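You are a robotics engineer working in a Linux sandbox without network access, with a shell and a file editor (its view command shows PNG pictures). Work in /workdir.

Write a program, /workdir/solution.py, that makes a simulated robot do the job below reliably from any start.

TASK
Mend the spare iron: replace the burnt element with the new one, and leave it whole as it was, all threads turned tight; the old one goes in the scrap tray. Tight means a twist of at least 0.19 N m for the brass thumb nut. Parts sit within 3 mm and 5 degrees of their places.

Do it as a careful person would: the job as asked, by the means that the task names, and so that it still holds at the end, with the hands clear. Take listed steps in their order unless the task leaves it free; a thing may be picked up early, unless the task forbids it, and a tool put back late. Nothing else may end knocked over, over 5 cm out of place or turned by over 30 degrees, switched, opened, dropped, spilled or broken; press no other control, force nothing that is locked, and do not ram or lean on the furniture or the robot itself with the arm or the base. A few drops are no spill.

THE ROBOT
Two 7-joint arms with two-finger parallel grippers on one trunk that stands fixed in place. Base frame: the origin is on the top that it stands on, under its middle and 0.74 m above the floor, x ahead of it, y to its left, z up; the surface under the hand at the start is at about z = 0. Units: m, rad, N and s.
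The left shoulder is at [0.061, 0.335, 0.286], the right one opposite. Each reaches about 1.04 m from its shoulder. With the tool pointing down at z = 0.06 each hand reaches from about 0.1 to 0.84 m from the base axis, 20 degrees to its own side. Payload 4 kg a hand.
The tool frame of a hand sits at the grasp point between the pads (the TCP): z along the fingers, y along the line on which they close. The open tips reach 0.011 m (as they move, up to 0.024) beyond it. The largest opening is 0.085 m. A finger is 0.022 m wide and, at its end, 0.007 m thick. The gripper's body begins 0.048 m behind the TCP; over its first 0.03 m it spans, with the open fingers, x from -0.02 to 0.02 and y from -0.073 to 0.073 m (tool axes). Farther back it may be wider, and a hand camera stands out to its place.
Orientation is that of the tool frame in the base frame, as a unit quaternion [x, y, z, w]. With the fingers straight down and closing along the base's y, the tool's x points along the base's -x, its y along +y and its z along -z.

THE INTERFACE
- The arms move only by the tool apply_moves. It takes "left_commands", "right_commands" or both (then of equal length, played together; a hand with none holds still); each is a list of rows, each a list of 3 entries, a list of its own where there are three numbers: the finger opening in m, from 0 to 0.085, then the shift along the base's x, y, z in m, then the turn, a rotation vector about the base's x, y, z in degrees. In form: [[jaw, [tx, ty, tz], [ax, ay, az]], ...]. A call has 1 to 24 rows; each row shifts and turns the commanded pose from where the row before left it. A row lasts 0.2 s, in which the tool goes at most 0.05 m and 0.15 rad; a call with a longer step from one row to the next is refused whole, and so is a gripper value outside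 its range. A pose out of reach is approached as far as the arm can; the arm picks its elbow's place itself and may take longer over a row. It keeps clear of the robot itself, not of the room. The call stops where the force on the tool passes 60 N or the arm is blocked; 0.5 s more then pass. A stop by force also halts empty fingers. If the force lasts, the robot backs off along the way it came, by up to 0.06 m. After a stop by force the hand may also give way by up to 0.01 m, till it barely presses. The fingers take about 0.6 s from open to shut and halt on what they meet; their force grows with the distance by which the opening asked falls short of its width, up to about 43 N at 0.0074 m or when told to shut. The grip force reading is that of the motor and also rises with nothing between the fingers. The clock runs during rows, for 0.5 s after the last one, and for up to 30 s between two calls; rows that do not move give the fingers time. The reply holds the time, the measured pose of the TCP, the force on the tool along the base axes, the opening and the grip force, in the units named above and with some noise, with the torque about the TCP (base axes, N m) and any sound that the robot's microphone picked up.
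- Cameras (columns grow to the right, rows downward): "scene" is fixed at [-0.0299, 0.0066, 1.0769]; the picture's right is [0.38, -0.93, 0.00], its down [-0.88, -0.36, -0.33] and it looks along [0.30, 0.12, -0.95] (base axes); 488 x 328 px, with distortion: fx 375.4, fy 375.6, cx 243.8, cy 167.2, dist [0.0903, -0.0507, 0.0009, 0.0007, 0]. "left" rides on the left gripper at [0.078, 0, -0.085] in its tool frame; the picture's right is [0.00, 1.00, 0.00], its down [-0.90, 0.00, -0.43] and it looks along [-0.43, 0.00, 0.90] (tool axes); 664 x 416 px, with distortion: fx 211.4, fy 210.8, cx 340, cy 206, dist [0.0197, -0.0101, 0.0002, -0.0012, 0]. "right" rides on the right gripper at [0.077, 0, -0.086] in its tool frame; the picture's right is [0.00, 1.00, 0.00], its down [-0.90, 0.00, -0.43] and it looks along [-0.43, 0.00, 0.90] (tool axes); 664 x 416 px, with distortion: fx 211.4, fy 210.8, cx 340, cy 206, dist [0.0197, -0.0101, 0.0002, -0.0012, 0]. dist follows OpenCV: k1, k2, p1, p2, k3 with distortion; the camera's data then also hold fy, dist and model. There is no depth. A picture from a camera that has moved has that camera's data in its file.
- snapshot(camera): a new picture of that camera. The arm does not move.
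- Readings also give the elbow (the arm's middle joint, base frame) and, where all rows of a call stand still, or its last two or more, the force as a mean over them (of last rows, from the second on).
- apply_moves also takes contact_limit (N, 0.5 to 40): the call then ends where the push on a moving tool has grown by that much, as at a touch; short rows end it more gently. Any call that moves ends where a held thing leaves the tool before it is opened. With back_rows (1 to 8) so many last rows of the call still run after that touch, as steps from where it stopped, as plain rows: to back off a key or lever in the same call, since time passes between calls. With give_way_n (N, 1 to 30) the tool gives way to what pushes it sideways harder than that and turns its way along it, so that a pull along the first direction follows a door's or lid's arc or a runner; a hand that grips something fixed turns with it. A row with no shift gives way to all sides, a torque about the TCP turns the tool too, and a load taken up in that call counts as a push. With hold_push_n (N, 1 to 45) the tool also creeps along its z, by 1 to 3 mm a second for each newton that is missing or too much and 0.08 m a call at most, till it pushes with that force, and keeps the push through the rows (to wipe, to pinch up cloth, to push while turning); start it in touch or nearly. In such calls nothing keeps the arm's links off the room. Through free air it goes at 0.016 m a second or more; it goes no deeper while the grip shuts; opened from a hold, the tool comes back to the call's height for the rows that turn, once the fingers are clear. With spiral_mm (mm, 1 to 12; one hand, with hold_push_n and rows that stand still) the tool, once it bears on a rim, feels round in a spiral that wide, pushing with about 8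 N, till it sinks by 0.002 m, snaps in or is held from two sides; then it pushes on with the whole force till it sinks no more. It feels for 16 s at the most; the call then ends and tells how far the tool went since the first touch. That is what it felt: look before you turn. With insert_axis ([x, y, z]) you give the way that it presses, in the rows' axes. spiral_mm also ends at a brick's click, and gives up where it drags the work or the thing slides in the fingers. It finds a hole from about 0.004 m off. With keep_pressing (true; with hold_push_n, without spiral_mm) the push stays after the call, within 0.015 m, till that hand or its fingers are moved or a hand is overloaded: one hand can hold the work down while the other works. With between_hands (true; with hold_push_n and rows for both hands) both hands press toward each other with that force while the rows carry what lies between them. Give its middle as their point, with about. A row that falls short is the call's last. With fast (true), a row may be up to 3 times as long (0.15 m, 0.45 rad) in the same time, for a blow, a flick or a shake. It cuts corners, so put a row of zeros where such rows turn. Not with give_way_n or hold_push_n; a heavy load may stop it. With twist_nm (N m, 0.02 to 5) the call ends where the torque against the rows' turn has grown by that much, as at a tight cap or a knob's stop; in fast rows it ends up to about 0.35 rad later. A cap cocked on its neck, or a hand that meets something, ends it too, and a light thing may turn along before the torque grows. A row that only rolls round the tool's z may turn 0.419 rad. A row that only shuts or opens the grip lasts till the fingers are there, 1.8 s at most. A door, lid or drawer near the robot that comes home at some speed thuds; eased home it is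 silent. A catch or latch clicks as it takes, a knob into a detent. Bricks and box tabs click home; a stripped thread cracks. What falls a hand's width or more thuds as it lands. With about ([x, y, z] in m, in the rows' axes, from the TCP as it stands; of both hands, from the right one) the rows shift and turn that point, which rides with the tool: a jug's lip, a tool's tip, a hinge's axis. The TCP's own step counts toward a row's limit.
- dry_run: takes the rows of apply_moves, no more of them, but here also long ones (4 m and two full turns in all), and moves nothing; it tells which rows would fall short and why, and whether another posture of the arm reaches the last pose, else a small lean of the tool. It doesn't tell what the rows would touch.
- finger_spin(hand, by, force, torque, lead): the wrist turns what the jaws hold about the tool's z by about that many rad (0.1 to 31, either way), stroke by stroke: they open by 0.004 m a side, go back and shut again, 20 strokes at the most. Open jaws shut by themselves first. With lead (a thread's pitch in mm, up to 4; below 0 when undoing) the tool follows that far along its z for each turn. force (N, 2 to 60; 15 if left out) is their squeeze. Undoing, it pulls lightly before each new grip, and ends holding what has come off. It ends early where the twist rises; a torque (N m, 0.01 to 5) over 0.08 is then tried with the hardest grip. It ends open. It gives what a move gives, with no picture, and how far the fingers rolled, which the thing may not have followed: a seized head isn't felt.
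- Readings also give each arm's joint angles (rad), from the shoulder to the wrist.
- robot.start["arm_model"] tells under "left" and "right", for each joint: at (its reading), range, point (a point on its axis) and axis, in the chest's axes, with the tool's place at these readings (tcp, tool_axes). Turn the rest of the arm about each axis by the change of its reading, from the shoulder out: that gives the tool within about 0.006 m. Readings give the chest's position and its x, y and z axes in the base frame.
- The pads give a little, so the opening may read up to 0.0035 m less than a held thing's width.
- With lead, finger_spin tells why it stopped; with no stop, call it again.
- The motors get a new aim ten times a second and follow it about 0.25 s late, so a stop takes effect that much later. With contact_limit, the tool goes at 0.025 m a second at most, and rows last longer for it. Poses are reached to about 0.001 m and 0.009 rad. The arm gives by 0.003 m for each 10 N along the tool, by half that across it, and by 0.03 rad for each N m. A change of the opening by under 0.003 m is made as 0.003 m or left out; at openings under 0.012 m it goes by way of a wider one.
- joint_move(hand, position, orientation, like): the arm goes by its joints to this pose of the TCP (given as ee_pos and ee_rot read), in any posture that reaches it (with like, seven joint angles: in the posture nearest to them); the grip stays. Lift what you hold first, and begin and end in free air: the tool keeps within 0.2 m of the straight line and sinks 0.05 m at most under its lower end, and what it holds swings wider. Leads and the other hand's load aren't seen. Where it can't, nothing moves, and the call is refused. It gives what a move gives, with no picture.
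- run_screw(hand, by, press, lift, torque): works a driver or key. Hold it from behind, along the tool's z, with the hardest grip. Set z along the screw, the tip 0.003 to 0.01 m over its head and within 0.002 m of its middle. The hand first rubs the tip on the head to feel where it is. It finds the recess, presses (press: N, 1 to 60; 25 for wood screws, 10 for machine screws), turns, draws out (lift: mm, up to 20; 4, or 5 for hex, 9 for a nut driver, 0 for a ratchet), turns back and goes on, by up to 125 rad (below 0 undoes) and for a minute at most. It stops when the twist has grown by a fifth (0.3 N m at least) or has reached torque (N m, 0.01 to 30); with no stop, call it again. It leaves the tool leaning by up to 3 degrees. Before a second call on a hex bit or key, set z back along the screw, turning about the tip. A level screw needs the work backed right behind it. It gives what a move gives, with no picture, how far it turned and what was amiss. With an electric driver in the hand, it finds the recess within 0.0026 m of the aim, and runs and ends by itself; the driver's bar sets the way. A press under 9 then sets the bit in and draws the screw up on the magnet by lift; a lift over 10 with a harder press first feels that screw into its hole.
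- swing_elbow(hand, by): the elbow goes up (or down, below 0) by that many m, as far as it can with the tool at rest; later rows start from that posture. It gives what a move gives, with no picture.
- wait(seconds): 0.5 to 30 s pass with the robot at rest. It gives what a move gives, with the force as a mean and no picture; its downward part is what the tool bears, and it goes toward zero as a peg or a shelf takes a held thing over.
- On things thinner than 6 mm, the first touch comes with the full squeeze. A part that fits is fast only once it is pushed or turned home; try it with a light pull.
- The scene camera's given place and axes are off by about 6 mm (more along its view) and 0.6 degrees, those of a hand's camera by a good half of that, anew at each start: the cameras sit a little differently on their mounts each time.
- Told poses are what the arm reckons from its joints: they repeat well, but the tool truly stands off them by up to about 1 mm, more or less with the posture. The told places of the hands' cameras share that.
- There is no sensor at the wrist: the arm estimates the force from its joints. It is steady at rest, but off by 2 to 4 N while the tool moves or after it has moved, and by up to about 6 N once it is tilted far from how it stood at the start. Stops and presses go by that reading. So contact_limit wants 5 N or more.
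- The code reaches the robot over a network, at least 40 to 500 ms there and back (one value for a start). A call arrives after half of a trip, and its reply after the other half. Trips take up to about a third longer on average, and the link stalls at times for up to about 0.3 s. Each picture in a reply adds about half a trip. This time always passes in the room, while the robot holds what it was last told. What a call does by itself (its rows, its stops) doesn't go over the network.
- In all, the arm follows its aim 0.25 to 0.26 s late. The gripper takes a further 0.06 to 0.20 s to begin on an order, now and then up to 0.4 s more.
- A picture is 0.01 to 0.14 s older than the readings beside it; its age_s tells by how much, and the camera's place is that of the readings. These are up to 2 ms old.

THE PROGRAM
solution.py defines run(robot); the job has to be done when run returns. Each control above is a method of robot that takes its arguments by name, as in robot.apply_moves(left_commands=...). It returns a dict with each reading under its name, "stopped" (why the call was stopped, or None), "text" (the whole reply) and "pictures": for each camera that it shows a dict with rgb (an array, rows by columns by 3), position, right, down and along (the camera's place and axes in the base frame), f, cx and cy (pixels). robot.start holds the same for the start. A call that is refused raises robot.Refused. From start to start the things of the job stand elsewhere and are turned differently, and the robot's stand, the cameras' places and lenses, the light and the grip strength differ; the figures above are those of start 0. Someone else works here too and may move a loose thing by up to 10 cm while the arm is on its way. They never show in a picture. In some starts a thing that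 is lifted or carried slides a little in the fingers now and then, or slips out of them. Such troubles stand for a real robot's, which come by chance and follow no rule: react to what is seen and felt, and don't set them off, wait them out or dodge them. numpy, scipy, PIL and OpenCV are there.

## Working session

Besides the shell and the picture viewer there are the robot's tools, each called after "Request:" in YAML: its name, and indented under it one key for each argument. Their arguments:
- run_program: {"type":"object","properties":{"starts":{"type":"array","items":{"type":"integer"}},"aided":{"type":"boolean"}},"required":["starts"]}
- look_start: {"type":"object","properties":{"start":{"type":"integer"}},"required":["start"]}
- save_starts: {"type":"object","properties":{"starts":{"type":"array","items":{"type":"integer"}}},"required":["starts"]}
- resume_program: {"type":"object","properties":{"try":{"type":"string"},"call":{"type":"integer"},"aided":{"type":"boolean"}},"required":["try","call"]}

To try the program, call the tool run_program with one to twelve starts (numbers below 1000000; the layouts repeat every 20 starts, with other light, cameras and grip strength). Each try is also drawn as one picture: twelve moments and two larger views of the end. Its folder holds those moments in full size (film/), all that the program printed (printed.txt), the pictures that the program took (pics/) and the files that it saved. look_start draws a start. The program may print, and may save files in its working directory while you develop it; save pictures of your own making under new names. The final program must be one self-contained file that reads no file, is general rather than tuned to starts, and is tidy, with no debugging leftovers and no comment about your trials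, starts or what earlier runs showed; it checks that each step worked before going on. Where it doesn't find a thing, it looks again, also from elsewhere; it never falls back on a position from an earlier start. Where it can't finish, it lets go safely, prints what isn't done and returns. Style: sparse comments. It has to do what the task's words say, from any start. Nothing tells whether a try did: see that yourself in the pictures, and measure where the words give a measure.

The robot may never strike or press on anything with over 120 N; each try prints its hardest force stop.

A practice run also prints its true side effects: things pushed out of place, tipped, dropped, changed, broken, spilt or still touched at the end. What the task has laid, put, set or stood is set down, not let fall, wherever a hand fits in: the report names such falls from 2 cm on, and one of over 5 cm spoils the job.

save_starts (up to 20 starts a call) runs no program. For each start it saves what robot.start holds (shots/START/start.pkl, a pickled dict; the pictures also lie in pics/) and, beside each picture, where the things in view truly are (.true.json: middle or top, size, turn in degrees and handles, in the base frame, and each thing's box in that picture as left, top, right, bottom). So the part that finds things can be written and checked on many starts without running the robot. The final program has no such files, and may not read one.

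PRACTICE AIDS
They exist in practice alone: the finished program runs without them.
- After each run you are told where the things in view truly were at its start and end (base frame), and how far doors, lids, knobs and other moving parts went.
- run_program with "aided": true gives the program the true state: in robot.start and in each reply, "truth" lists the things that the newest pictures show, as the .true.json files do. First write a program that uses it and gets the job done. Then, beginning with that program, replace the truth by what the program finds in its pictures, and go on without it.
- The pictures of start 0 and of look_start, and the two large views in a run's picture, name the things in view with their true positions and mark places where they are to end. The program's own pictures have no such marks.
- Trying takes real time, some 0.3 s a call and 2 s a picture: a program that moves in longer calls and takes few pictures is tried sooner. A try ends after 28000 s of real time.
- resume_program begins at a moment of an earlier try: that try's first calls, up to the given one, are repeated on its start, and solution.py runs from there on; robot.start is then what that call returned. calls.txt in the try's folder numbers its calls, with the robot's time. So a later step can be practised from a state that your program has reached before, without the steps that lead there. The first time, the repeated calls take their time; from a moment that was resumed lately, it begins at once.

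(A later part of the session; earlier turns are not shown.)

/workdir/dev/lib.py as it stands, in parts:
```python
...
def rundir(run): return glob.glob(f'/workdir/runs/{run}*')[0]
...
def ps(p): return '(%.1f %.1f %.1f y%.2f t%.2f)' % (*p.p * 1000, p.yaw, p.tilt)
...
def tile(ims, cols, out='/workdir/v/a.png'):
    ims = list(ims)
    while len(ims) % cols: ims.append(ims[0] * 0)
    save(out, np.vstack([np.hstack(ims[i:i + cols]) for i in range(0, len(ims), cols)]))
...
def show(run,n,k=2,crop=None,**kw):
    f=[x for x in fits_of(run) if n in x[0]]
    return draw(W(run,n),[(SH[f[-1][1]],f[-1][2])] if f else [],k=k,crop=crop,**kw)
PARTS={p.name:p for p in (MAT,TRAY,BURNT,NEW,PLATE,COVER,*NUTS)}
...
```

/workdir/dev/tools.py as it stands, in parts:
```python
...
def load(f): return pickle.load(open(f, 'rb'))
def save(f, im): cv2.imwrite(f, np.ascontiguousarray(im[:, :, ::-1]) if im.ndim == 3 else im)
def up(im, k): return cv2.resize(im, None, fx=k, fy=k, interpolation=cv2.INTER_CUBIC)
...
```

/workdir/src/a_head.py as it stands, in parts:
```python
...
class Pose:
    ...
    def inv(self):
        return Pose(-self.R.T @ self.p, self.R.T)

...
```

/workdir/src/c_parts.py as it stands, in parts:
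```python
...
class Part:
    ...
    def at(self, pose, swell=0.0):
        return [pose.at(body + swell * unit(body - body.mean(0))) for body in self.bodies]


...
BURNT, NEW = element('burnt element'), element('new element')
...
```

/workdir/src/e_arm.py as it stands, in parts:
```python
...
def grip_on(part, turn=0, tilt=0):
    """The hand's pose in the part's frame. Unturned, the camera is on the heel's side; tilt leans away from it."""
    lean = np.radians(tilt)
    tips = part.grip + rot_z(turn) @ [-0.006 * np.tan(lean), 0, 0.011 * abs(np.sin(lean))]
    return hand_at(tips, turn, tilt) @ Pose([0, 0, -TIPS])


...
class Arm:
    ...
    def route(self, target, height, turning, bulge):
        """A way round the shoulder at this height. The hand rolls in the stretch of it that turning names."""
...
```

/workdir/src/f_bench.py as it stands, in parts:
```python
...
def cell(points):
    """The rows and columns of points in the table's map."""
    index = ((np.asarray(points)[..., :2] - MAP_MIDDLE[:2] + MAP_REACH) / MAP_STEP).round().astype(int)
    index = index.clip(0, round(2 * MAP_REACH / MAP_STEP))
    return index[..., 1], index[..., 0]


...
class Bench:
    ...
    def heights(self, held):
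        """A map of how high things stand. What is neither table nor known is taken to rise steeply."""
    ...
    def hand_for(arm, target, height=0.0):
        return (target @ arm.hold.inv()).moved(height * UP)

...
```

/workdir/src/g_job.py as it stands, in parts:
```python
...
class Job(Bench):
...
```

```bash
cd /workdir && for s in 0 2 7 9 11; do echo start $s; grep "T soleplate\|T rubber" runs/023_start$s/log.txt | awk '{printf "%s:%s%s%s ", substr($4,1,3), $(NF-4),$(NF-3),$(NF-1)}'; echo; done; sed -n '/===== 9/,$p' runs/023_start11/log.txt | grep "settle\|spin -\|finger_spin\|=====" | cut -c1-150 | tail -48
```

```text
start 0
sol:[0.28,0.072,-90.0 rub:[0.28,0.07,-90.0 rub:[0.281,0.07,-90.0 sol:[0.281,0.072,-91.0 rub:[0.281,0.07,-90.0 sol:[0.283,0.071,-90.0 sol:[0.283,0.071,-90.0 rub:[0.281,0.07,-90.0 rub:[0.281,0.07,-90.0 sol:[0.283,0.071,-90.0 rub:[0.281,0.07,-90.0 sol:[0.283,0.071,-90.0 rub:[0.281,0.07,-90.0 sol:[0.283,0.071,-90.0 
start 2
sol:[0.23,-0.128,-90.0 rub:[0.23,-0.13,-90.0 rub:[0.23,-0.13,-90.0 sol:[0.229,-0.129,-89.0 rub:[0.229,-0.131,-90.0 sol:[0.227,-0.131,-90.0 sol:[0.227,-0.131,-90.0 rub:[0.229,-0.131,-90.0 rub:[0.229,-0.131,-90.0 sol:[0.227,-0.131,-90.0 
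start 7
sol:[0.23,0.022,-90.0 rub:[0.23,0.02,-90.0 rub:[0.23,0.02,-90.0 sol:[0.229,0.021,-90.0 rub:[0.229,0.019,-90.0 sol:[0.227,0.02,-90.0 sol:[0.227,0.02,-90.0 rub:[0.229,0.019,-90.0 rub:[0.229,0.019,-90.0 sol:[0.227,0.02,-90.0 sol:[0.227,0.02,-90.0 rub:[0.229,0.019,-90.0 sol:[0.227,0.02,-90.0 rub:[0.229,0.019,-90.0 sol:[0.227,0.02,-90.0 rub:[0.229,0.019,-90.0 sol:[0.227,0.02,-90.0 rub:[0.229,0.019,-90.0 sol:[0.226,0.019,-90.0 rub:[0.229,0.019,-90.0 rub:[0.228,0.019,-90.0 sol:[0.225,0.02,-91.0 rub:[0.228,0.019,-90.0 sol:[0.225,0.02,-91.0 
start 9
sol:[0.28,-0.078,-90.0 rub:[0.28,-0.08,-90.0 rub:[0.28,-0.081,-90.0 sol:[0.28,-0.081,-90.0 rub:[0.28,-0.082,-90.0 sol:[0.28,-0.083,-90.0 sol:[0.28,-0.083,-90.0 rub:[0.28,-0.082,-90.0 rub:[0.28,-0.082,-90.0 sol:[0.28,-0.083,-90.0 rub:[0.28,-0.082,-90.0 sol:[0.28,-0.083,-90.0 
start 11
sol:[0.23,0.072,-90.0 rub:[0.23,0.07,-90.0 rub:[0.23,0.07,-90.0 sol:[0.23,0.071,-90.0 rub:[0.231,0.07,-90.0 sol:[0.232,0.07,-89.0 sol:[0.232,0.07,-89.0 rub:[0.231,0.07,-90.0 rub:[0.231,0.07,-90.0 sol:[0.232,0.07,-89.0 sol:[0.232,0.07,-89.0 rub:[0.231,0.07,-90.0 sol:[0.232,0.07,-89.0 rub:[0.231,0.07,-90.0 sol:[0.232,0.07,-89.0 rub:[0.231,0.07,-90.0 sol:[0.232,0.07,-89.0 rub:[0.231,0.07,-90.0 sol:[0.231,0.07,-89.0 rub:[0.23,0.07,-90.0 rub:[0.231,0.07,-90.0 sol:[0.236,0.07,-87.0 rub:[0.231,0.07,-90.0 sol:[0.236,0.07,-87.0 
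 431  685.0  settle [v120 v121] heel nut (228.7 172.2 57.7 y116.40 t0.00) d [ 0.3  0.2 -1.2] [-0. -0. -0.] met 0.79 vis 0.83
 434  691.4  spin -270 got -0.2 drift [ 0.4 -0.5 -0.7] F [ 3. -3.  0.] T [-0.02, -0.03, -0.06] w 0.0239
 438  697.1  settle [v122 v123] heel nut (228.6 172.0 58.0 y116.40 t0.00) d [-0.1  0.2  0.4] [-0. -0. -0.] met 0.70 vis 0.84
 441  701.1    spin -90 got 0.1 drift [0.5 0.9 0. ] F [2. 2. 0.] T [-0.07, 0.1, -0.06] w 0.0239
 443  708.5    !! finger_spin {'hand': 'right', 'by': 1.0, 'torque': 0.22, 'lead': 1} fingers rolled: 0.995 | strokes: 1
 447  712.4  settle [v124 v125] heel nut (229.1 172.7 57.7 y116.40 t0.00) d [ 0.4 -0.8 -0.4] [-0.  0.  0.] met 0.71 vis 0.83
 450  716.3    spin -90 got -0.2 drift [-0.2 -0.3 -0.2] F [ 1. -3.  1.] T [-0.38, 0.21, 0.02] w 0.0244
 452  731.5    !! finger_spin {'hand': 'right', 'by': 1.0, 'torque': 0.22, 'lead': 1} fingers rolled: 0.524 | strokes: 2 | stopped: the twist at the w
 454  733.7  ===== 10 screw the nose nut on tight
 462  755.3  settle [v126] cover (228.4 171.7 23.1 y-88.43 t0.02) d [ 1.3 -1.3  1.1] [-0.02 -0.01  0.64] met 0.80 vis 0.49
 466  760.8    settle [v127] nose nut (179.4 -55.8 9.0 y180.00 t0.00) d [ 0.  -0.2  0. ] [-0. -0. -0.] met 0.89 vis 0.84
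 468  764.2    settle [v128] nose nut (179.2 -56.2 9.0 y180.00 t0.00) d [0.2 0.4 0. ] [-0. -0. -0.] met 0.86 vis 0.84
 472  768.3    settle [v129] nose nut (179.7 -56.9 50.2 y177.11 t0.23) d [-0.1  1.2  0.7] [ 0.02 -0.09 -3.  ] met 0.83 vis 0.69
 474  771.4    settle [v130] nose nut (233.7 -10.4 97.8 y-111.23 t0.16) d [0.3 0.4 0.7] [ 0.01 -0.07 -0.  ] met 0.85 vis 0.68
 477  774.1    settle [v131] nose nut (234.0 -9.7 64.2 y-110.73 t0.13) d [-0.2  0.2  0.2] [ 0.02 -0.03 -0.  ] met 0.86 vis 0.65
 478  774.1    settle [v132] nose nut (234.0 -9.7 64.3 y-110.73 t0.15) d [-0.1  0.   0.1] [ 0.01 -0.02  0.  ] met 0.90 vis 0.65
 479  778.7  spin -270 got -0.2 drift [ 0.1  0.2 -0.7] F [ 2. -2. -3.] T [-0.07, -0.18, -0.15] w 0.0239
 480  778.7  settle [v133] nose nut (234.2 -9.4 62.5 y-20.95 t0.42) d [ 1.9 -1.4 -1.1] [ 0.01 -0.08  0.  ] met 0.87 vis 0.65
 484  784.6  settle [v134 v135] nose nut (233.3 -9.2 63.6 y-20.95 t0.00) d [-0.9 -0.1  1.1] [-0. -0. -0.] met 0.84 vis 0.82
 488  791.7  spin -270 got -0.1 drift [-0.4 -0.2 -0.9] F [-5.  2. -1.] T [-0.08, -0.09, -0.19] w 0.0239
 492  797.7  settle [v136 v137] nose nut (234.2 -9.3 62.7 y-20.95 t0.00) d [ 0.8  0.2 -1. ] [-0. -0. -0.] met 0.85 vis 0.83
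 496  804.4  spin -270 got -0.2 drift [ 0.2 -0.1 -1.4] F [-3.  0.  1.] T [0.35, 0.35, -0.15] w 0.0239
 500  810.8  settle [v138 v139] nose nut (235.2 -9.7 61.9 y-20.95 t0.00) d [ 1.1 -0.  -0.7] [-0. -0.  0.] met 0.78 vis 0.82
 503  816.9  spin -270 got -0.3 drift [ 1.1 -0.4 -0.2] F [-4.  4. -1.] T [-0.22, 0.24, -0.23] w 0.0239
 507  823.1  settle [v140 v141] nose nut (236.3 -9.7 61.2 y-20.95 t0.00) d [ 1.   0.3 -0.7] [-0. -0. -0.] met 0.83 vis 0.83
 510  829.1  spin -270 got -0.7 drift [ 0.7 -0.3 -0.3] F [-3.  2. -1.] T [0.06, 0.35, -0.09] w 0.0239
 514  834.7  settle [v142 v143] nose nut (237.4 -9.9 60.8 y-20.95 t0.00) d [ 1.1  0.2 -0.4] [ 0. -0.  0.] met 0.64 vis 0.84
 517  840.8  spin -270 got -0.5 drift [ 0.5  0.2 -0.6] F [-3.  2.  1.] T [0.08, 0.41, -0.1] w 0.0239
 521  847.0  settle [v144 v145] nose nut (238.2 -9.8 59.8 y-20.95 t0.00) d [ 0.7  0.4 -1. ] [-0. -0. -0.] met 0.82 vis 0.84
 524  853.0  spin -270 got -0.2 drift [ 0.5 -0.1 -0.4] F [-3.  2. -1.] T [0.06, 0.13, -0.14] w 0.0239
 528  859.2  settle [v146 v147] nose nut (239.0 -9.9 59.1 y-20.95 t0.00) d [ 0.9  0.2 -0.7] [ 0. -0.  0.] met 0.78 vis 0.84
 531  865.4  spin -270 got -0.0 drift [ 0.5 -0.1 -0.5] F [-3.  2. -0.] T [0.02, 0.26, -0.14] w 0.0244
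 535  871.6  settle [v148 v149] nose nut (240.0 -10.4 58.9 y-20.95 t0.00) d [ 1.1 -0.1 -0.3] [-0. -0.  0.] met 0.60 vis 0.82
 538  877.7  spin -270 got -0.0 drift [2.3 0.1 1.1] F [2. 3. 2.] T [-0.41, 0.37, -0.28] w 0.0248
 542  883.6  settle [v150 v151] nose nut (240.1 -10.1 58.3 y-20.95 t0.00) d [-0.   0.3 -0.6] [-0. -0.  0.] met 0.82 vis 0.83
 545  890.5  spin -270 got 0.3 drift [ 1.3 -0.8  1.7] F [-2.  2.  3.] T [-0.06, 0.31, -0.06] w 0.0239
 549  896.4  settle [v152 v153] nose nut (239.9 -9.9 58.7 y-20.95 t0.00) d [-0.3  0.2  0.4] [-0.  0.  0.] met 0.68 vis 0.84
 552  902.5  spin -270 got -0.0 drift [ 1.5 -0.2  1.6] F [2. 1. 3.] T [0.05, 0.42, -0.11] w 0.0239
 556  908.2  settle [v154 v155] nose nut (240.2 -10.0 58.5 y-20.95 t0.00) d [ 0.3  0.  -0.2] [-0. -0.  0.] met 0.79 vis 0.84
 558  913.5  spin -270 got -0.1 drift [ 1.4 -0.5  1.8] F [-1.  3.  5.] T [-0.23, 0.03, -0.22] w 0.0239
 562  919.3  settle [v156 v157] nose nut (240.4 -9.9 58.5 y-17.95 t0.00) d [0.1 0.1 0. ] [-0. -0.  3.] met 0.84 vis 0.83
 565  925.5  spin -270 got -0.0 drift [ 2.4 -1.5  1.8] F [-2.  4.  3.] T [-0.31, 0.0, -0.2] w 0.0239
 569  931.2  settle [v158 v159] nose nut (240.4 -9.9 58.6 y-17.95 t0.00) d [0.  0.  0.1] [-0. -0. -0.] met 0.83 vis 0.84
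 571  936.5  spin -270 got -0.2 drift [ 1.4 -0.9  1.5] F [0. 1. 2.] T [-0.17, 0.18, -0.14] w 0.0244
 575  941.8  settle [v160 v161] nose nut (240.6 -10.0 58.4 y-17.95 t0.00) d [ 0.1 -0.  -0.2] [ 0. -0. -0.] met 0.82 vis 0.84
 577  944.9    spin -90 got 0.1 drift [ 1.2 -0.5 -1.2] F [ 2. -1. -0.] T [-0.26, 0.36, -0.14] w 0.0244
 579  957.9    !! finger_spin {'hand': 'left', 'by': 1.0, 'torque': 0.22, 'lead': 1} fingers rolled: 0.017 | strokes: 2 | stopped: the twist at the wr
 581  960.1  ===== 99 take the hands away
```

```bash
cd /workdir && sed -n '/===== 5/,/TROUBLE/p' runs/023_start0/log.txt | cut -c1-190; sed -n '/===== 5/,/search/p' runs/023_start2/log.txt | cut -c1-190;  grep -A7 "search burnt" runs/023_start2/log.txt | head -12 | cut -c1-190; sed -n '/===== 4/,/TROUBLE/p' runs/023_start9/log.txt | cut -c1-190 | tail -14
```

```text
 233  423.0  ===== 5 put the burnt element in the scrap tray
 234  424.8  route left 0.180 ((0, 1), 0) of 1 rows 28 maxx 0.426
 237  431.9  look 64 left (348.2 453.2 200.0 y-180.00 t0.16) w 0.0853 F [ 0.9 -0.3  0. ]
 237  431.9  settle [v64] scrap tray (263.2 417.5 -1.2 y108.65 t0.02) d [ 0.2  1.5 -1.2] [-0.    0.02  0.15] met 1.00 vis 0.59
 237  431.9  plan burnt element [(294.9 323.7 4.0 y108.65 t0.00) (231.6 511.3 4.0 y-71.35 t0.00)] [0 180] range(-20, 31, 5) -> [right (32.4 0.0 31.0 y-0.00 t15.00) (294.9 323.7 4.0 y108.65 t
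 237  431.9  take right burnt element (32.4 0.0 31.0 y-0.00 t15.00)
 237  431.9    route left 0.180 ((0, 1), 0) of 1 rows 15 maxx 0.348
 239  437.1    route right 0.180 ((0, 1), 0) of 1 rows 36 maxx 0.329
 242  447.4    !! swing_elbow {'hand': 'right', 'by': 0.02582972075815404} 
 243  448.5    go (282.0 139.9 101.2 y-90.11 t15.00) err (0.4 0.7 -0.0 a0.2) F [ 0.  2. -0.]
 244  448.5    look 65 right (282.4 140.6 101.2 y-89.98 t14.95) w 0.0463 F [ 0.5  2.5 -0.3]
 244  448.5    settle [v65] burnt element (282.7 172.3 21.0 y-89.69 t0.02) d [-0.1  0.6  0.8] [0.01 0.01 0.42] met 0.67 vis 0.86
 244  448.5    settle [v65] burnt element (282.6 172.5 21.2 y-89.68 t0.13) d [-0.2  0.6  1. ] [0.11 0.08 0.43] met 0.67 vis 0.86
 245  452.4    feel right (282.8 139.9 52.0 y-89.69 t15.00) -> 0.0000
 246  452.4    look 66 right (282.9 140.5 52.3 y-89.50 t15.12) w 0.0463 F [-0.4  3.3  1.1]
 246  452.4    settle [v66] burnt element (282.5 172.1 21.2 y-89.69 t0.06) d [ 0.2 -0.2  0.2] [ 0.02  0.06 -0.01] met 0.63 vis 0.77
 246  452.4    settle [v66] burnt element (282.5 165.3 22.5 y-89.81 t0.34) d [ 7.1 -0.2  1.5] [ 0.1   0.33 -0.12] met 0.54 vis 0.77
 247  454.4  lift right
 248  455.9    feel right (282.9 140.1 67.1 y-89.65 t15.02) 20 -> 0.0000
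 250  457.8    look 67 right (283.1 140.0 113.3 y-89.50 t14.95) w 0.0239 F [1.4 1.1 0.2]
 250  457.8    settle [v67] burnt element (282.4 172.3 82.6 y-89.59 t0.24) d [ 0.1 -0.5  0.3] [-0.01  0.17 -0.09] met 0.77 vis 0.48
 250  457.8  route right 0.181 ((0, 0.5), -0.06) of 45 rows 102 maxx 0.337
 256  484.1  go (284.1 354.0 84.8 y108.75 t15.17) err (0.1 -0.5 -0.4 a0.2) F [ 0.  0. -1.]
 257  484.1  look 68 right (284.2 353.5 84.4 y108.83 t15.11) w 0.0280 F [ 0.4  0.3 -0.6]
 257  484.1  settle [v68] scrap tray (260.5 416.8 -0.7 y108.65 t0.01) d [0.3 2.8 0.5] [0.01 0.01 0.  ] met 0.68 vis 0.38
 257  484.1  settle [v68] scrap tray (263.3 410.7 -0.3 y108.79 t3.44) d [-6.5  2.1  0.9] [ 3.44 -0.12  0.13] met 0.70 vis 0.39
 257  484.1  set_down right (292.1 323.0 4.0 y108.65 t0.00)
 258  485.4    go (281.4 353.3 74.8 y108.75 t15.17) err (-0.4 0.3 0.3 a0.1) F [-1. -1.  0.]
 259  485.4    look 69 right (281.0 353.6 75.1 y108.81 t15.08) w 0.0280 F [-0.6 -0.6  0.2]
 259  485.4    settle [v69] burnt element (291.7 322.7 45.3 y108.62 t0.41) d [-0.4  0.2  1. ] [ 0.    0.32 -0.09] met 0.17 vis 0.54
 259  485.4  TROUBLE the burnt element is not where the fingers should hold it
 239  411.4  ===== 5 put the burnt element in the scrap tray
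 240  412.9  route left 0.180 ((0, 1), 0) of 1 rows 22 maxx 0.372
 242  418.1  look 67 left (332.8 178.1 199.8 y179.77 t0.32) w 0.0851 F [ 0.9 -0.9 -0.5]
 242  418.1  settle [v67] scrap tray (265.7 212.0 -2.0 y75.34 t0.02) d [-2.1  1.5 -2. ] [ 0.01 -0.02 -0.04] met 0.88 vis 0.62
 242  418.1  plan burnt element [(240.6 116.2 4.0 y75.34 t0.00) (290.8 307.8 4.0 y-104.66 t0.00)] [0 180] range(-20, 31, 5) -> [right (37.0 0.0 29.0 y-0.00 t0.00) (290.8 307.8 4.0 y-104.66 t
 242  418.1  take right burnt element (37.0 0.0 29.0 y-0.00 t0.00)
 242  418.1    route left 0.180 ((0, 1), 0.06) of 15 rows 22 maxx 0.375
 244  424.8    route right 0.180 ((0, 1), 0) of 1 rows 30 maxx 0.358
 247  433.4    go (229.2 -65.0 99.2 y-90.14 t0.00) err (-0.1 0.0 -0.4 a0.4) F [2. 3. 0.]
 248  433.4    look 68 right (229.1 -65.0 98.8 y-90.41 t0.36) w 0.0464 F [1.6 3.  0. ]
 248  433.4    settle [v68] burnt element (226.8 -30.1 21.2 y-90.00 t0.01) d [ 2.1 -2.4  1. ] [-0.   -0.01  0.15] met 0.52 vis 0.75
 248  433.4    settle [v68] burnt element (226.8 -30.1 21.5 y-90.00 t0.02) d [ 2.  -2.4  1.3] [-0.01  0.02  0.14] met 0.52 vis 0.75
 249  434.8    search burnt element
 249  434.8    search burnt element
 250  436.1      route right 0.180 ((0, 1), 0) of 1 rows 16 maxx 0.260
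 252  439.9      look 69 right (260.8 -88.9 200.1 y-180.00 t0.23) w 0.0851 F [-0.2  0.9  1.4]
 252  439.9        settle [v69] burnt element (166.2 399.2 0.0 y139.21 t0.00) d [-4.1 -1.8  0. ] [-0.   -0.   -0.79] met 0.19 vis 0.72
 252  439.9        settle [v69] burnt element (26.2 492.0 -0.0 y-26.17 t0.00) d [-1.7  5.4 -0. ] [ 0.   -0.   -2.17] met 0.15 vis 0.72
 252  439.9        settle [v69] burnt element (130.4 399.4 -0.0 y122.59 t0.00) d [-1.1 -0.5 -0. ] [-0.   -0.   -1.41] met 0.12 vis 0.59
 252  439.9        settle [v69] burnt element (54.4 531.5 0.0 y-59.89 t0.00) d [-0.9  3.8  0. ] [-0.    0.    0.11] met 0.16 vis 0.58
 252  439.9        settle [v69] burnt element (40.7 466.0 0.0 y-14.82 t0.00) d [-0.6  5.3  0. ] [ 0.    0.   -2.82] met 0.13 vis 0.57
--
 281  518.8    search burnt element
 282  520.0      route right 0.180 ((0, 1), 0) of 1 rows 16 maxx 0.259
 284  523.9      look 79 right (259.5 -88.1 199.8 y-180.00 t0.11) w 0.0851 F [ 1.3 -0.2  0.2]
 216  414.1  lift left
 217  415.6    feel left (279.4 -70.4 74.8 y-89.79 t0.02) 20 -> 0.0000
 218  415.6      look 62 left (278.9 -70.6 74.2 y-89.68 t0.26) w 0.0129 F [ 0.3  0.  -4.9]
 218  415.6    element_clings left -> False
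 220  418.2    look 63 left (279.4 -70.5 118.1 y-89.68 t0.26) w 0.0129 F [-0.3  0.  -4.4]
 220  418.2    settle [v63] pressure plate (279.7 16.7 81.2 y-89.86 t0.08) d [ 0.6  0.9 -0.5] [ 0.01  0.21 -0.18] met 0.93 vis 0.69
 220  418.2  put_aside left
 220  418.2    free_spot pressure plate left (87.2 -0.6 36.9 y0.18 t0.21) (424.9 -113.6 0.0 y-90.16 t0.00) -> (429.9 -128.6 0.0 y-90.16 t0.00)
 220  418.2    set_down left (429.9 -128.6 0.0 y-90.16 t0.00)
 220  418.2      route left 0.122 ((0, 1), 0) of 1 rows 8 maxx 0.429
 222  422.6      go (429.1 -215.9 76.9 y-89.98 t0.21) err (-0.3 0.4 0.1 a0.3) F [ 1. -0. -3.]
 223  422.6      look 64 left (428.8 -215.5 77.0 y-90.16 t0.36) w 0.0129 F [ 0.8 -0.2 -2.6]
 223  422.6      settle [v64] pressure plate (429.6 -128.2 40.5 y-90.33 t0.18) d [-0.1 -0.4  0.6] [0.01 0.07 0.02] met 0.98 vis 0.68
 226  426.2  TROUBLE the left arm falls short of [ 0.429 -0.216  0.048]
```

```bash
cd /workdir && grep "^ 22[3-9]\|^ 23" runs/023_start9/log.txt | cut -c1-220 | head -30; python -c "
exec(open('dev/lib.py').read())
print(load(rundir('023_start9')+'/v064.pkl')['q'])
tile([show('023_start0',67,k=1,gam=.7),show('023_start0',68,k=1,gam=.7),show('023_start0',69,k=1,gam=.7),show('023_start2',68,k=1,gam=.7)],2)
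im=cv2.imread('v/a.png'); cv2.imwrite('v/a.png',cv2.resize(im,None,fx=1.4,fy=1.4,interpolation=cv2.INTER_CUBIC))"
```

```text
 223  422.6      look 64 left (428.8 -215.5 77.0 y-90.16 t0.36) w 0.0129 F [ 0.8 -0.2 -2.6]
 223  422.6      settle [v64] pressure plate (429.6 -128.2 40.5 y-90.33 t0.18) d [-0.1 -0.4  0.6] [0.01 0.07 0.02] met 0.98 vis 0.68
 226  426.2  TROUBLE the left arm falls short of [ 0.429 -0.216  0.048]
 226  426.2  free_hands 
 227  428.8  free_hands 
 228  430.0    put_aside left
 228  430.0      free_spot pressure plate left (87.3 -0.2 36.4 y0.16 t0.28) (424.9 -113.6 0.0 y-90.16 t0.00) -> (429.9 -128.6 0.0 y-90.16 t0.00)
 228  430.0      set_down left (429.9 -128.6 0.0 y-90.16 t0.00)
 229  431.3        go (429.5 -215.9 76.4 y-90.00 t0.28) err (-0.7 -0.8 0.3 a0.5) F [ 1. -1. -4.]
 230  431.3        look 65 left (428.8 -216.7 76.7 y-90.16 t0.70) w 0.0129 F [ 0.8 -0.6 -3.8]
 230  431.3        settle [v65] pressure plate (429.6 -128.5 54.3 y-90.29 t0.53) d [-1.   0.3 14.4] [ 0.   -0.08  0.03] met 0.66 vis 0.54
 231  433.3        go (429.1 -217.0 33.8 y-90.03 t0.21) err (-0.5 0.1 -0.4 a0.3) F [-0. -1. -3.]
 232  434.7          !! apply_moves {'contact_limit': 8} stopped in row 3 (left hand): the force on the tool changed by as much as was asked; the commanded pose now lies on the row's line, as far along as the tool got
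 234  437.3          !! apply_moves {'contact_limit': 8} stopped in row 4 (left hand): the force on the tool changed by as much as was asked; the commanded pose now lies on the row's line, as far along as the tool got
 234  437.3        feel left (429.1 -217.0 20.8 y-90.03 t0.21) -> 0.0125
 235  438.7     T new element [0.318, -0.365, 0.012] -45.0 0
 235  438.7     T pressure plate [0.429, -0.228, 0.053] -90.0 0
 235  438.7     T iron cover [0.43, 0.006, 0.05] -90.0 0
 235  438.7     T brass thumb nut [0.331, -0.206, 0.016] 105.0 0
 235  438.7     T brass thumb nut [0.229, -0.205, 0.016] 105.0 0
 235  438.7     T burnt element [0.279, -0.08, 0.033] -90.0 0
 235  438.7     T rubber service mat [0.28, -0.082, 0.005] -90.0 0
 235  438.7     T soleplate [0.28, -0.083, 0.038] -90.0 0
 235  438.7  ===== 99 take the hands away
 235  438.7  free_hands 
 236  440.3    put_aside left
 236  440.3  TROUBLE there is no room for the pressure plate
 236  440.3  free_hands 
 237  441.5    put_aside left
 237  441.5  free_hands 
[ 1.108  1.051  0.36   0.906 -0.332  1.225 -2.377]
```

View /workdir/v/a.png

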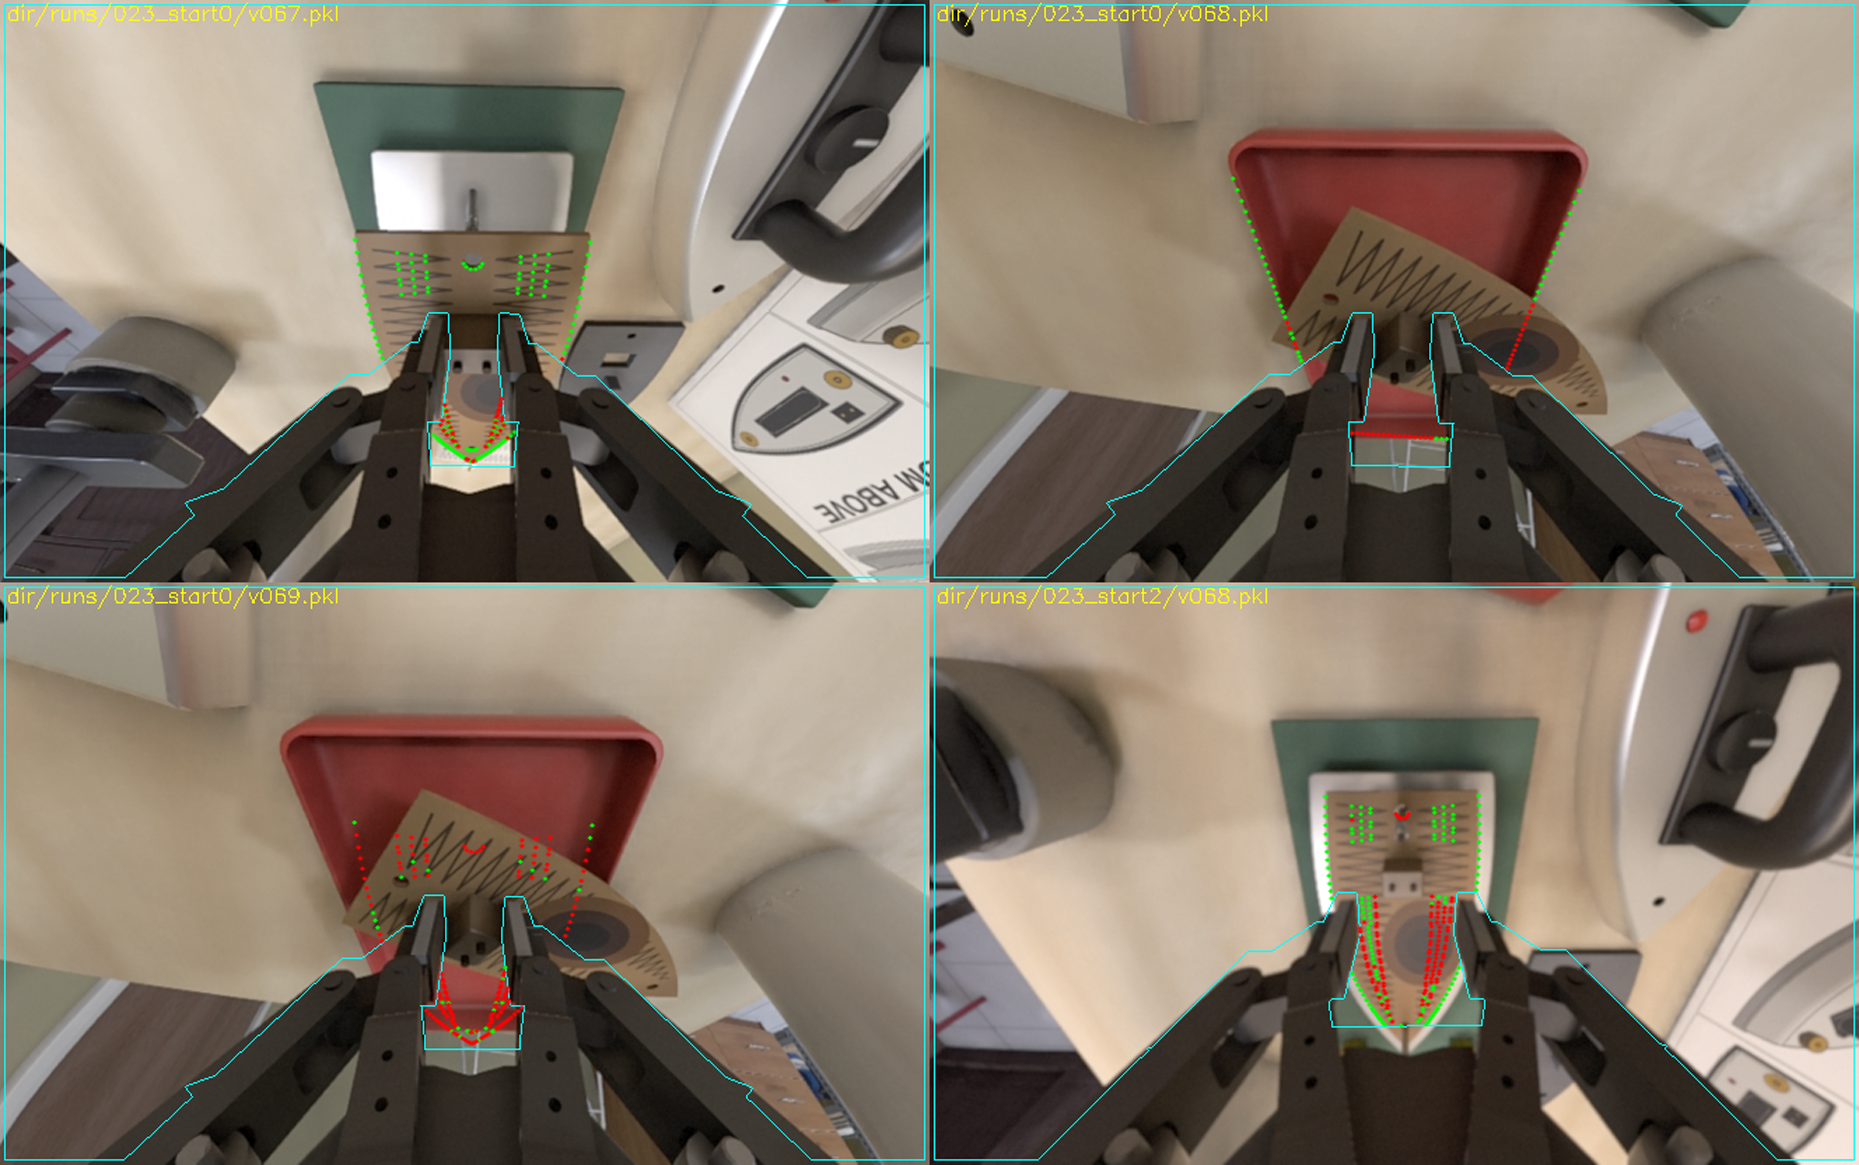

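```bash
cd /workdir && cat > dev/r1.py <<'E'
exec(open('/workdir/dev/lib.py').read())
class Rb: pass
def bench(run,k,st):
    Rb.start=load(f'shots/{st}/start.pkl'); job=Job(Rb); S=load(f'{rundir(run)}/state{k}.pkl'); P=lambda p: Pose(p[0],np.array(p[1]))
    job.where={PARTS[n]:P(p) for n,p in S['where'].items()}; job.iron=P(S['iron']); job.table=cv2.imdecode(np.frombuffer(S['table'],np.uint8),0); return job
if __name__=='__main__':
    job=bench('023_start0',5,0); arm=job.arms[1]; d=load(rundir('023_start0')+'/v067.pkl')
    arm.aim=arm.pose=Pose(d['p'],d['R']); arm.joints=d['q']; arm.load=BURNT; arm.hold=grip_on(BURNT,0,15).inv(); print(d['q'], load(rundir('023_start0')+'/v068.pkl')['q'])
    target=job.hand_for(arm,Pose([.2949,.3237,.004],yaw=108.65),.05)
    path=arm.route(target,.181,(0,.5),-.06)
    h=job.heights(BURNT); im=np.dstack([(h/0.3*255).clip(0,255).astype(np.uint8)]*3)
    for p in path[::4]:
        q=(p@arm.hold).at(BURNT.footprint); cv2.polylines(im,[np.stack(cell(q)[::-1],1).astype(np.int32)],True,(255,0,0)); print(ps(p), q[40].round(3))
    save('v/a.png',up(np.ascontiguousarray(im[250:650,150:520][::-1]),2))
E
python dev/r1.py; ls runs/023_start0/film
```

```text
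[ 1.051  0.876 -0.278  1.21   0.304  1.342  0.215] [ 1.26   1.047  0.223  0.901 -0.433  1.044 -2.218]
(283.1 140.0 181.0 y-89.50 t14.95) [ 0.284 -0.021  0.238]
(267.5 175.0 181.0 y-115.79 t12.69) [0.196 0.028 0.232]
(265.0 217.9 181.0 y-141.81 t10.43) [0.135 0.116 0.225]
(273.9 256.6 181.0 y-167.58 t8.17) [0.111 0.221 0.219]
(285.0 273.1 181.0 y166.87 t5.91) [0.121 0.311 0.212]
(297.8 279.0 181.0 y141.53 t3.65) [0.165 0.384 0.205]
(305.1 275.4 181.0 y116.38 t1.39) [0.229 0.428 0.199]
(302.8 266.8 181.0 y101.01 t0.87) [0.27  0.435 0.192]
(297.1 258.3 181.0 y101.81 t3.13) [0.262 0.426 0.185]
(289.9 250.6 181.0 y102.78 t5.39) [0.252 0.418 0.179]
(281.5 243.7 181.0 y103.91 t7.65) [0.24  0.41  0.172]
(272.0 237.4 181.0 y105.20 t9.91) [0.227 0.402 0.165]
(261.3 231.8 181.0 y106.64 t12.17) [0.213 0.394 0.158]
(249.6 226.7 181.0 y108.23 t14.43) [0.197 0.387 0.152]
00_0s.png
01_34s.png
02_68s.png
03_92s.png
04_118s.png
05_146s.png
06_189s.png
07_236s.png
08_295s.png
09_347s.png
10_430s.png
11_513s.png
```

View /workdir/v/a.png

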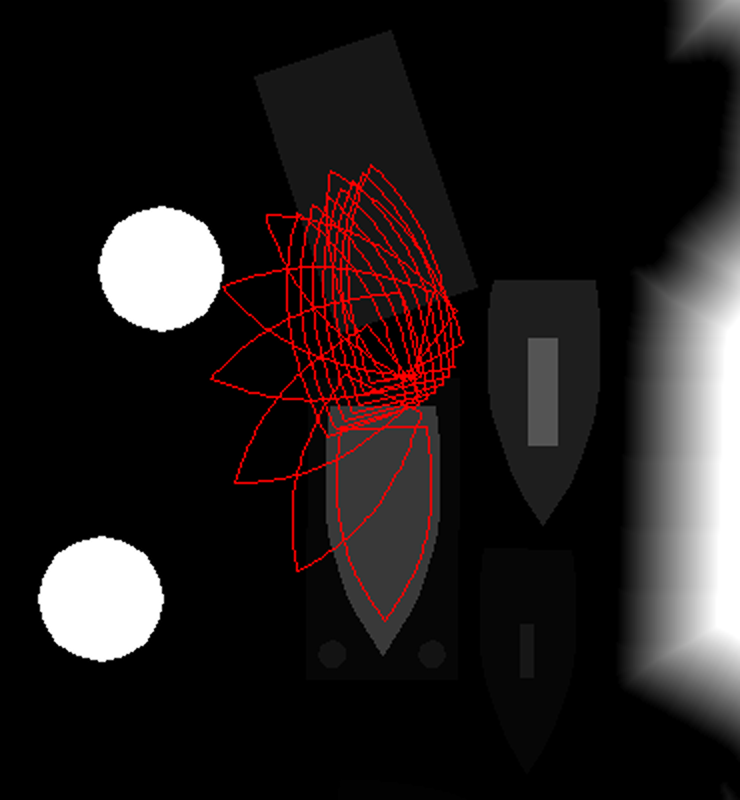

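```bash
cd /workdir && sed -i 's/grip_on(BURNT,0,15)/grip_on(BURNT,0,-15)/' dev/r1.py && python dev/r1.py | tail -25 | awk 'NR%2'
```

```text
[ 1.051  0.876 -0.278  1.21   0.304  1.342  0.215] [ 1.26   1.047  0.223  0.901 -0.433  1.044 -2.218]
(266.1 153.1 181.0 y-116.92 t14.96) [ 0.186 -0.005  0.15 ]
(253.6 220.8 181.0 y-170.82 t14.97) [0.078 0.192 0.15 ]
(292.7 298.2 181.0 y136.40 t14.97) [0.164 0.421 0.15 ]
(336.2 328.2 181.0 y104.00 t14.98) [0.293 0.5   0.15 ]
(326.5 332.3 181.0 y104.85 t14.99) [0.281 0.504 0.15 ]
(305.6 340.4 181.0 y106.66 t14.99) [0.255 0.511 0.15 ]
```

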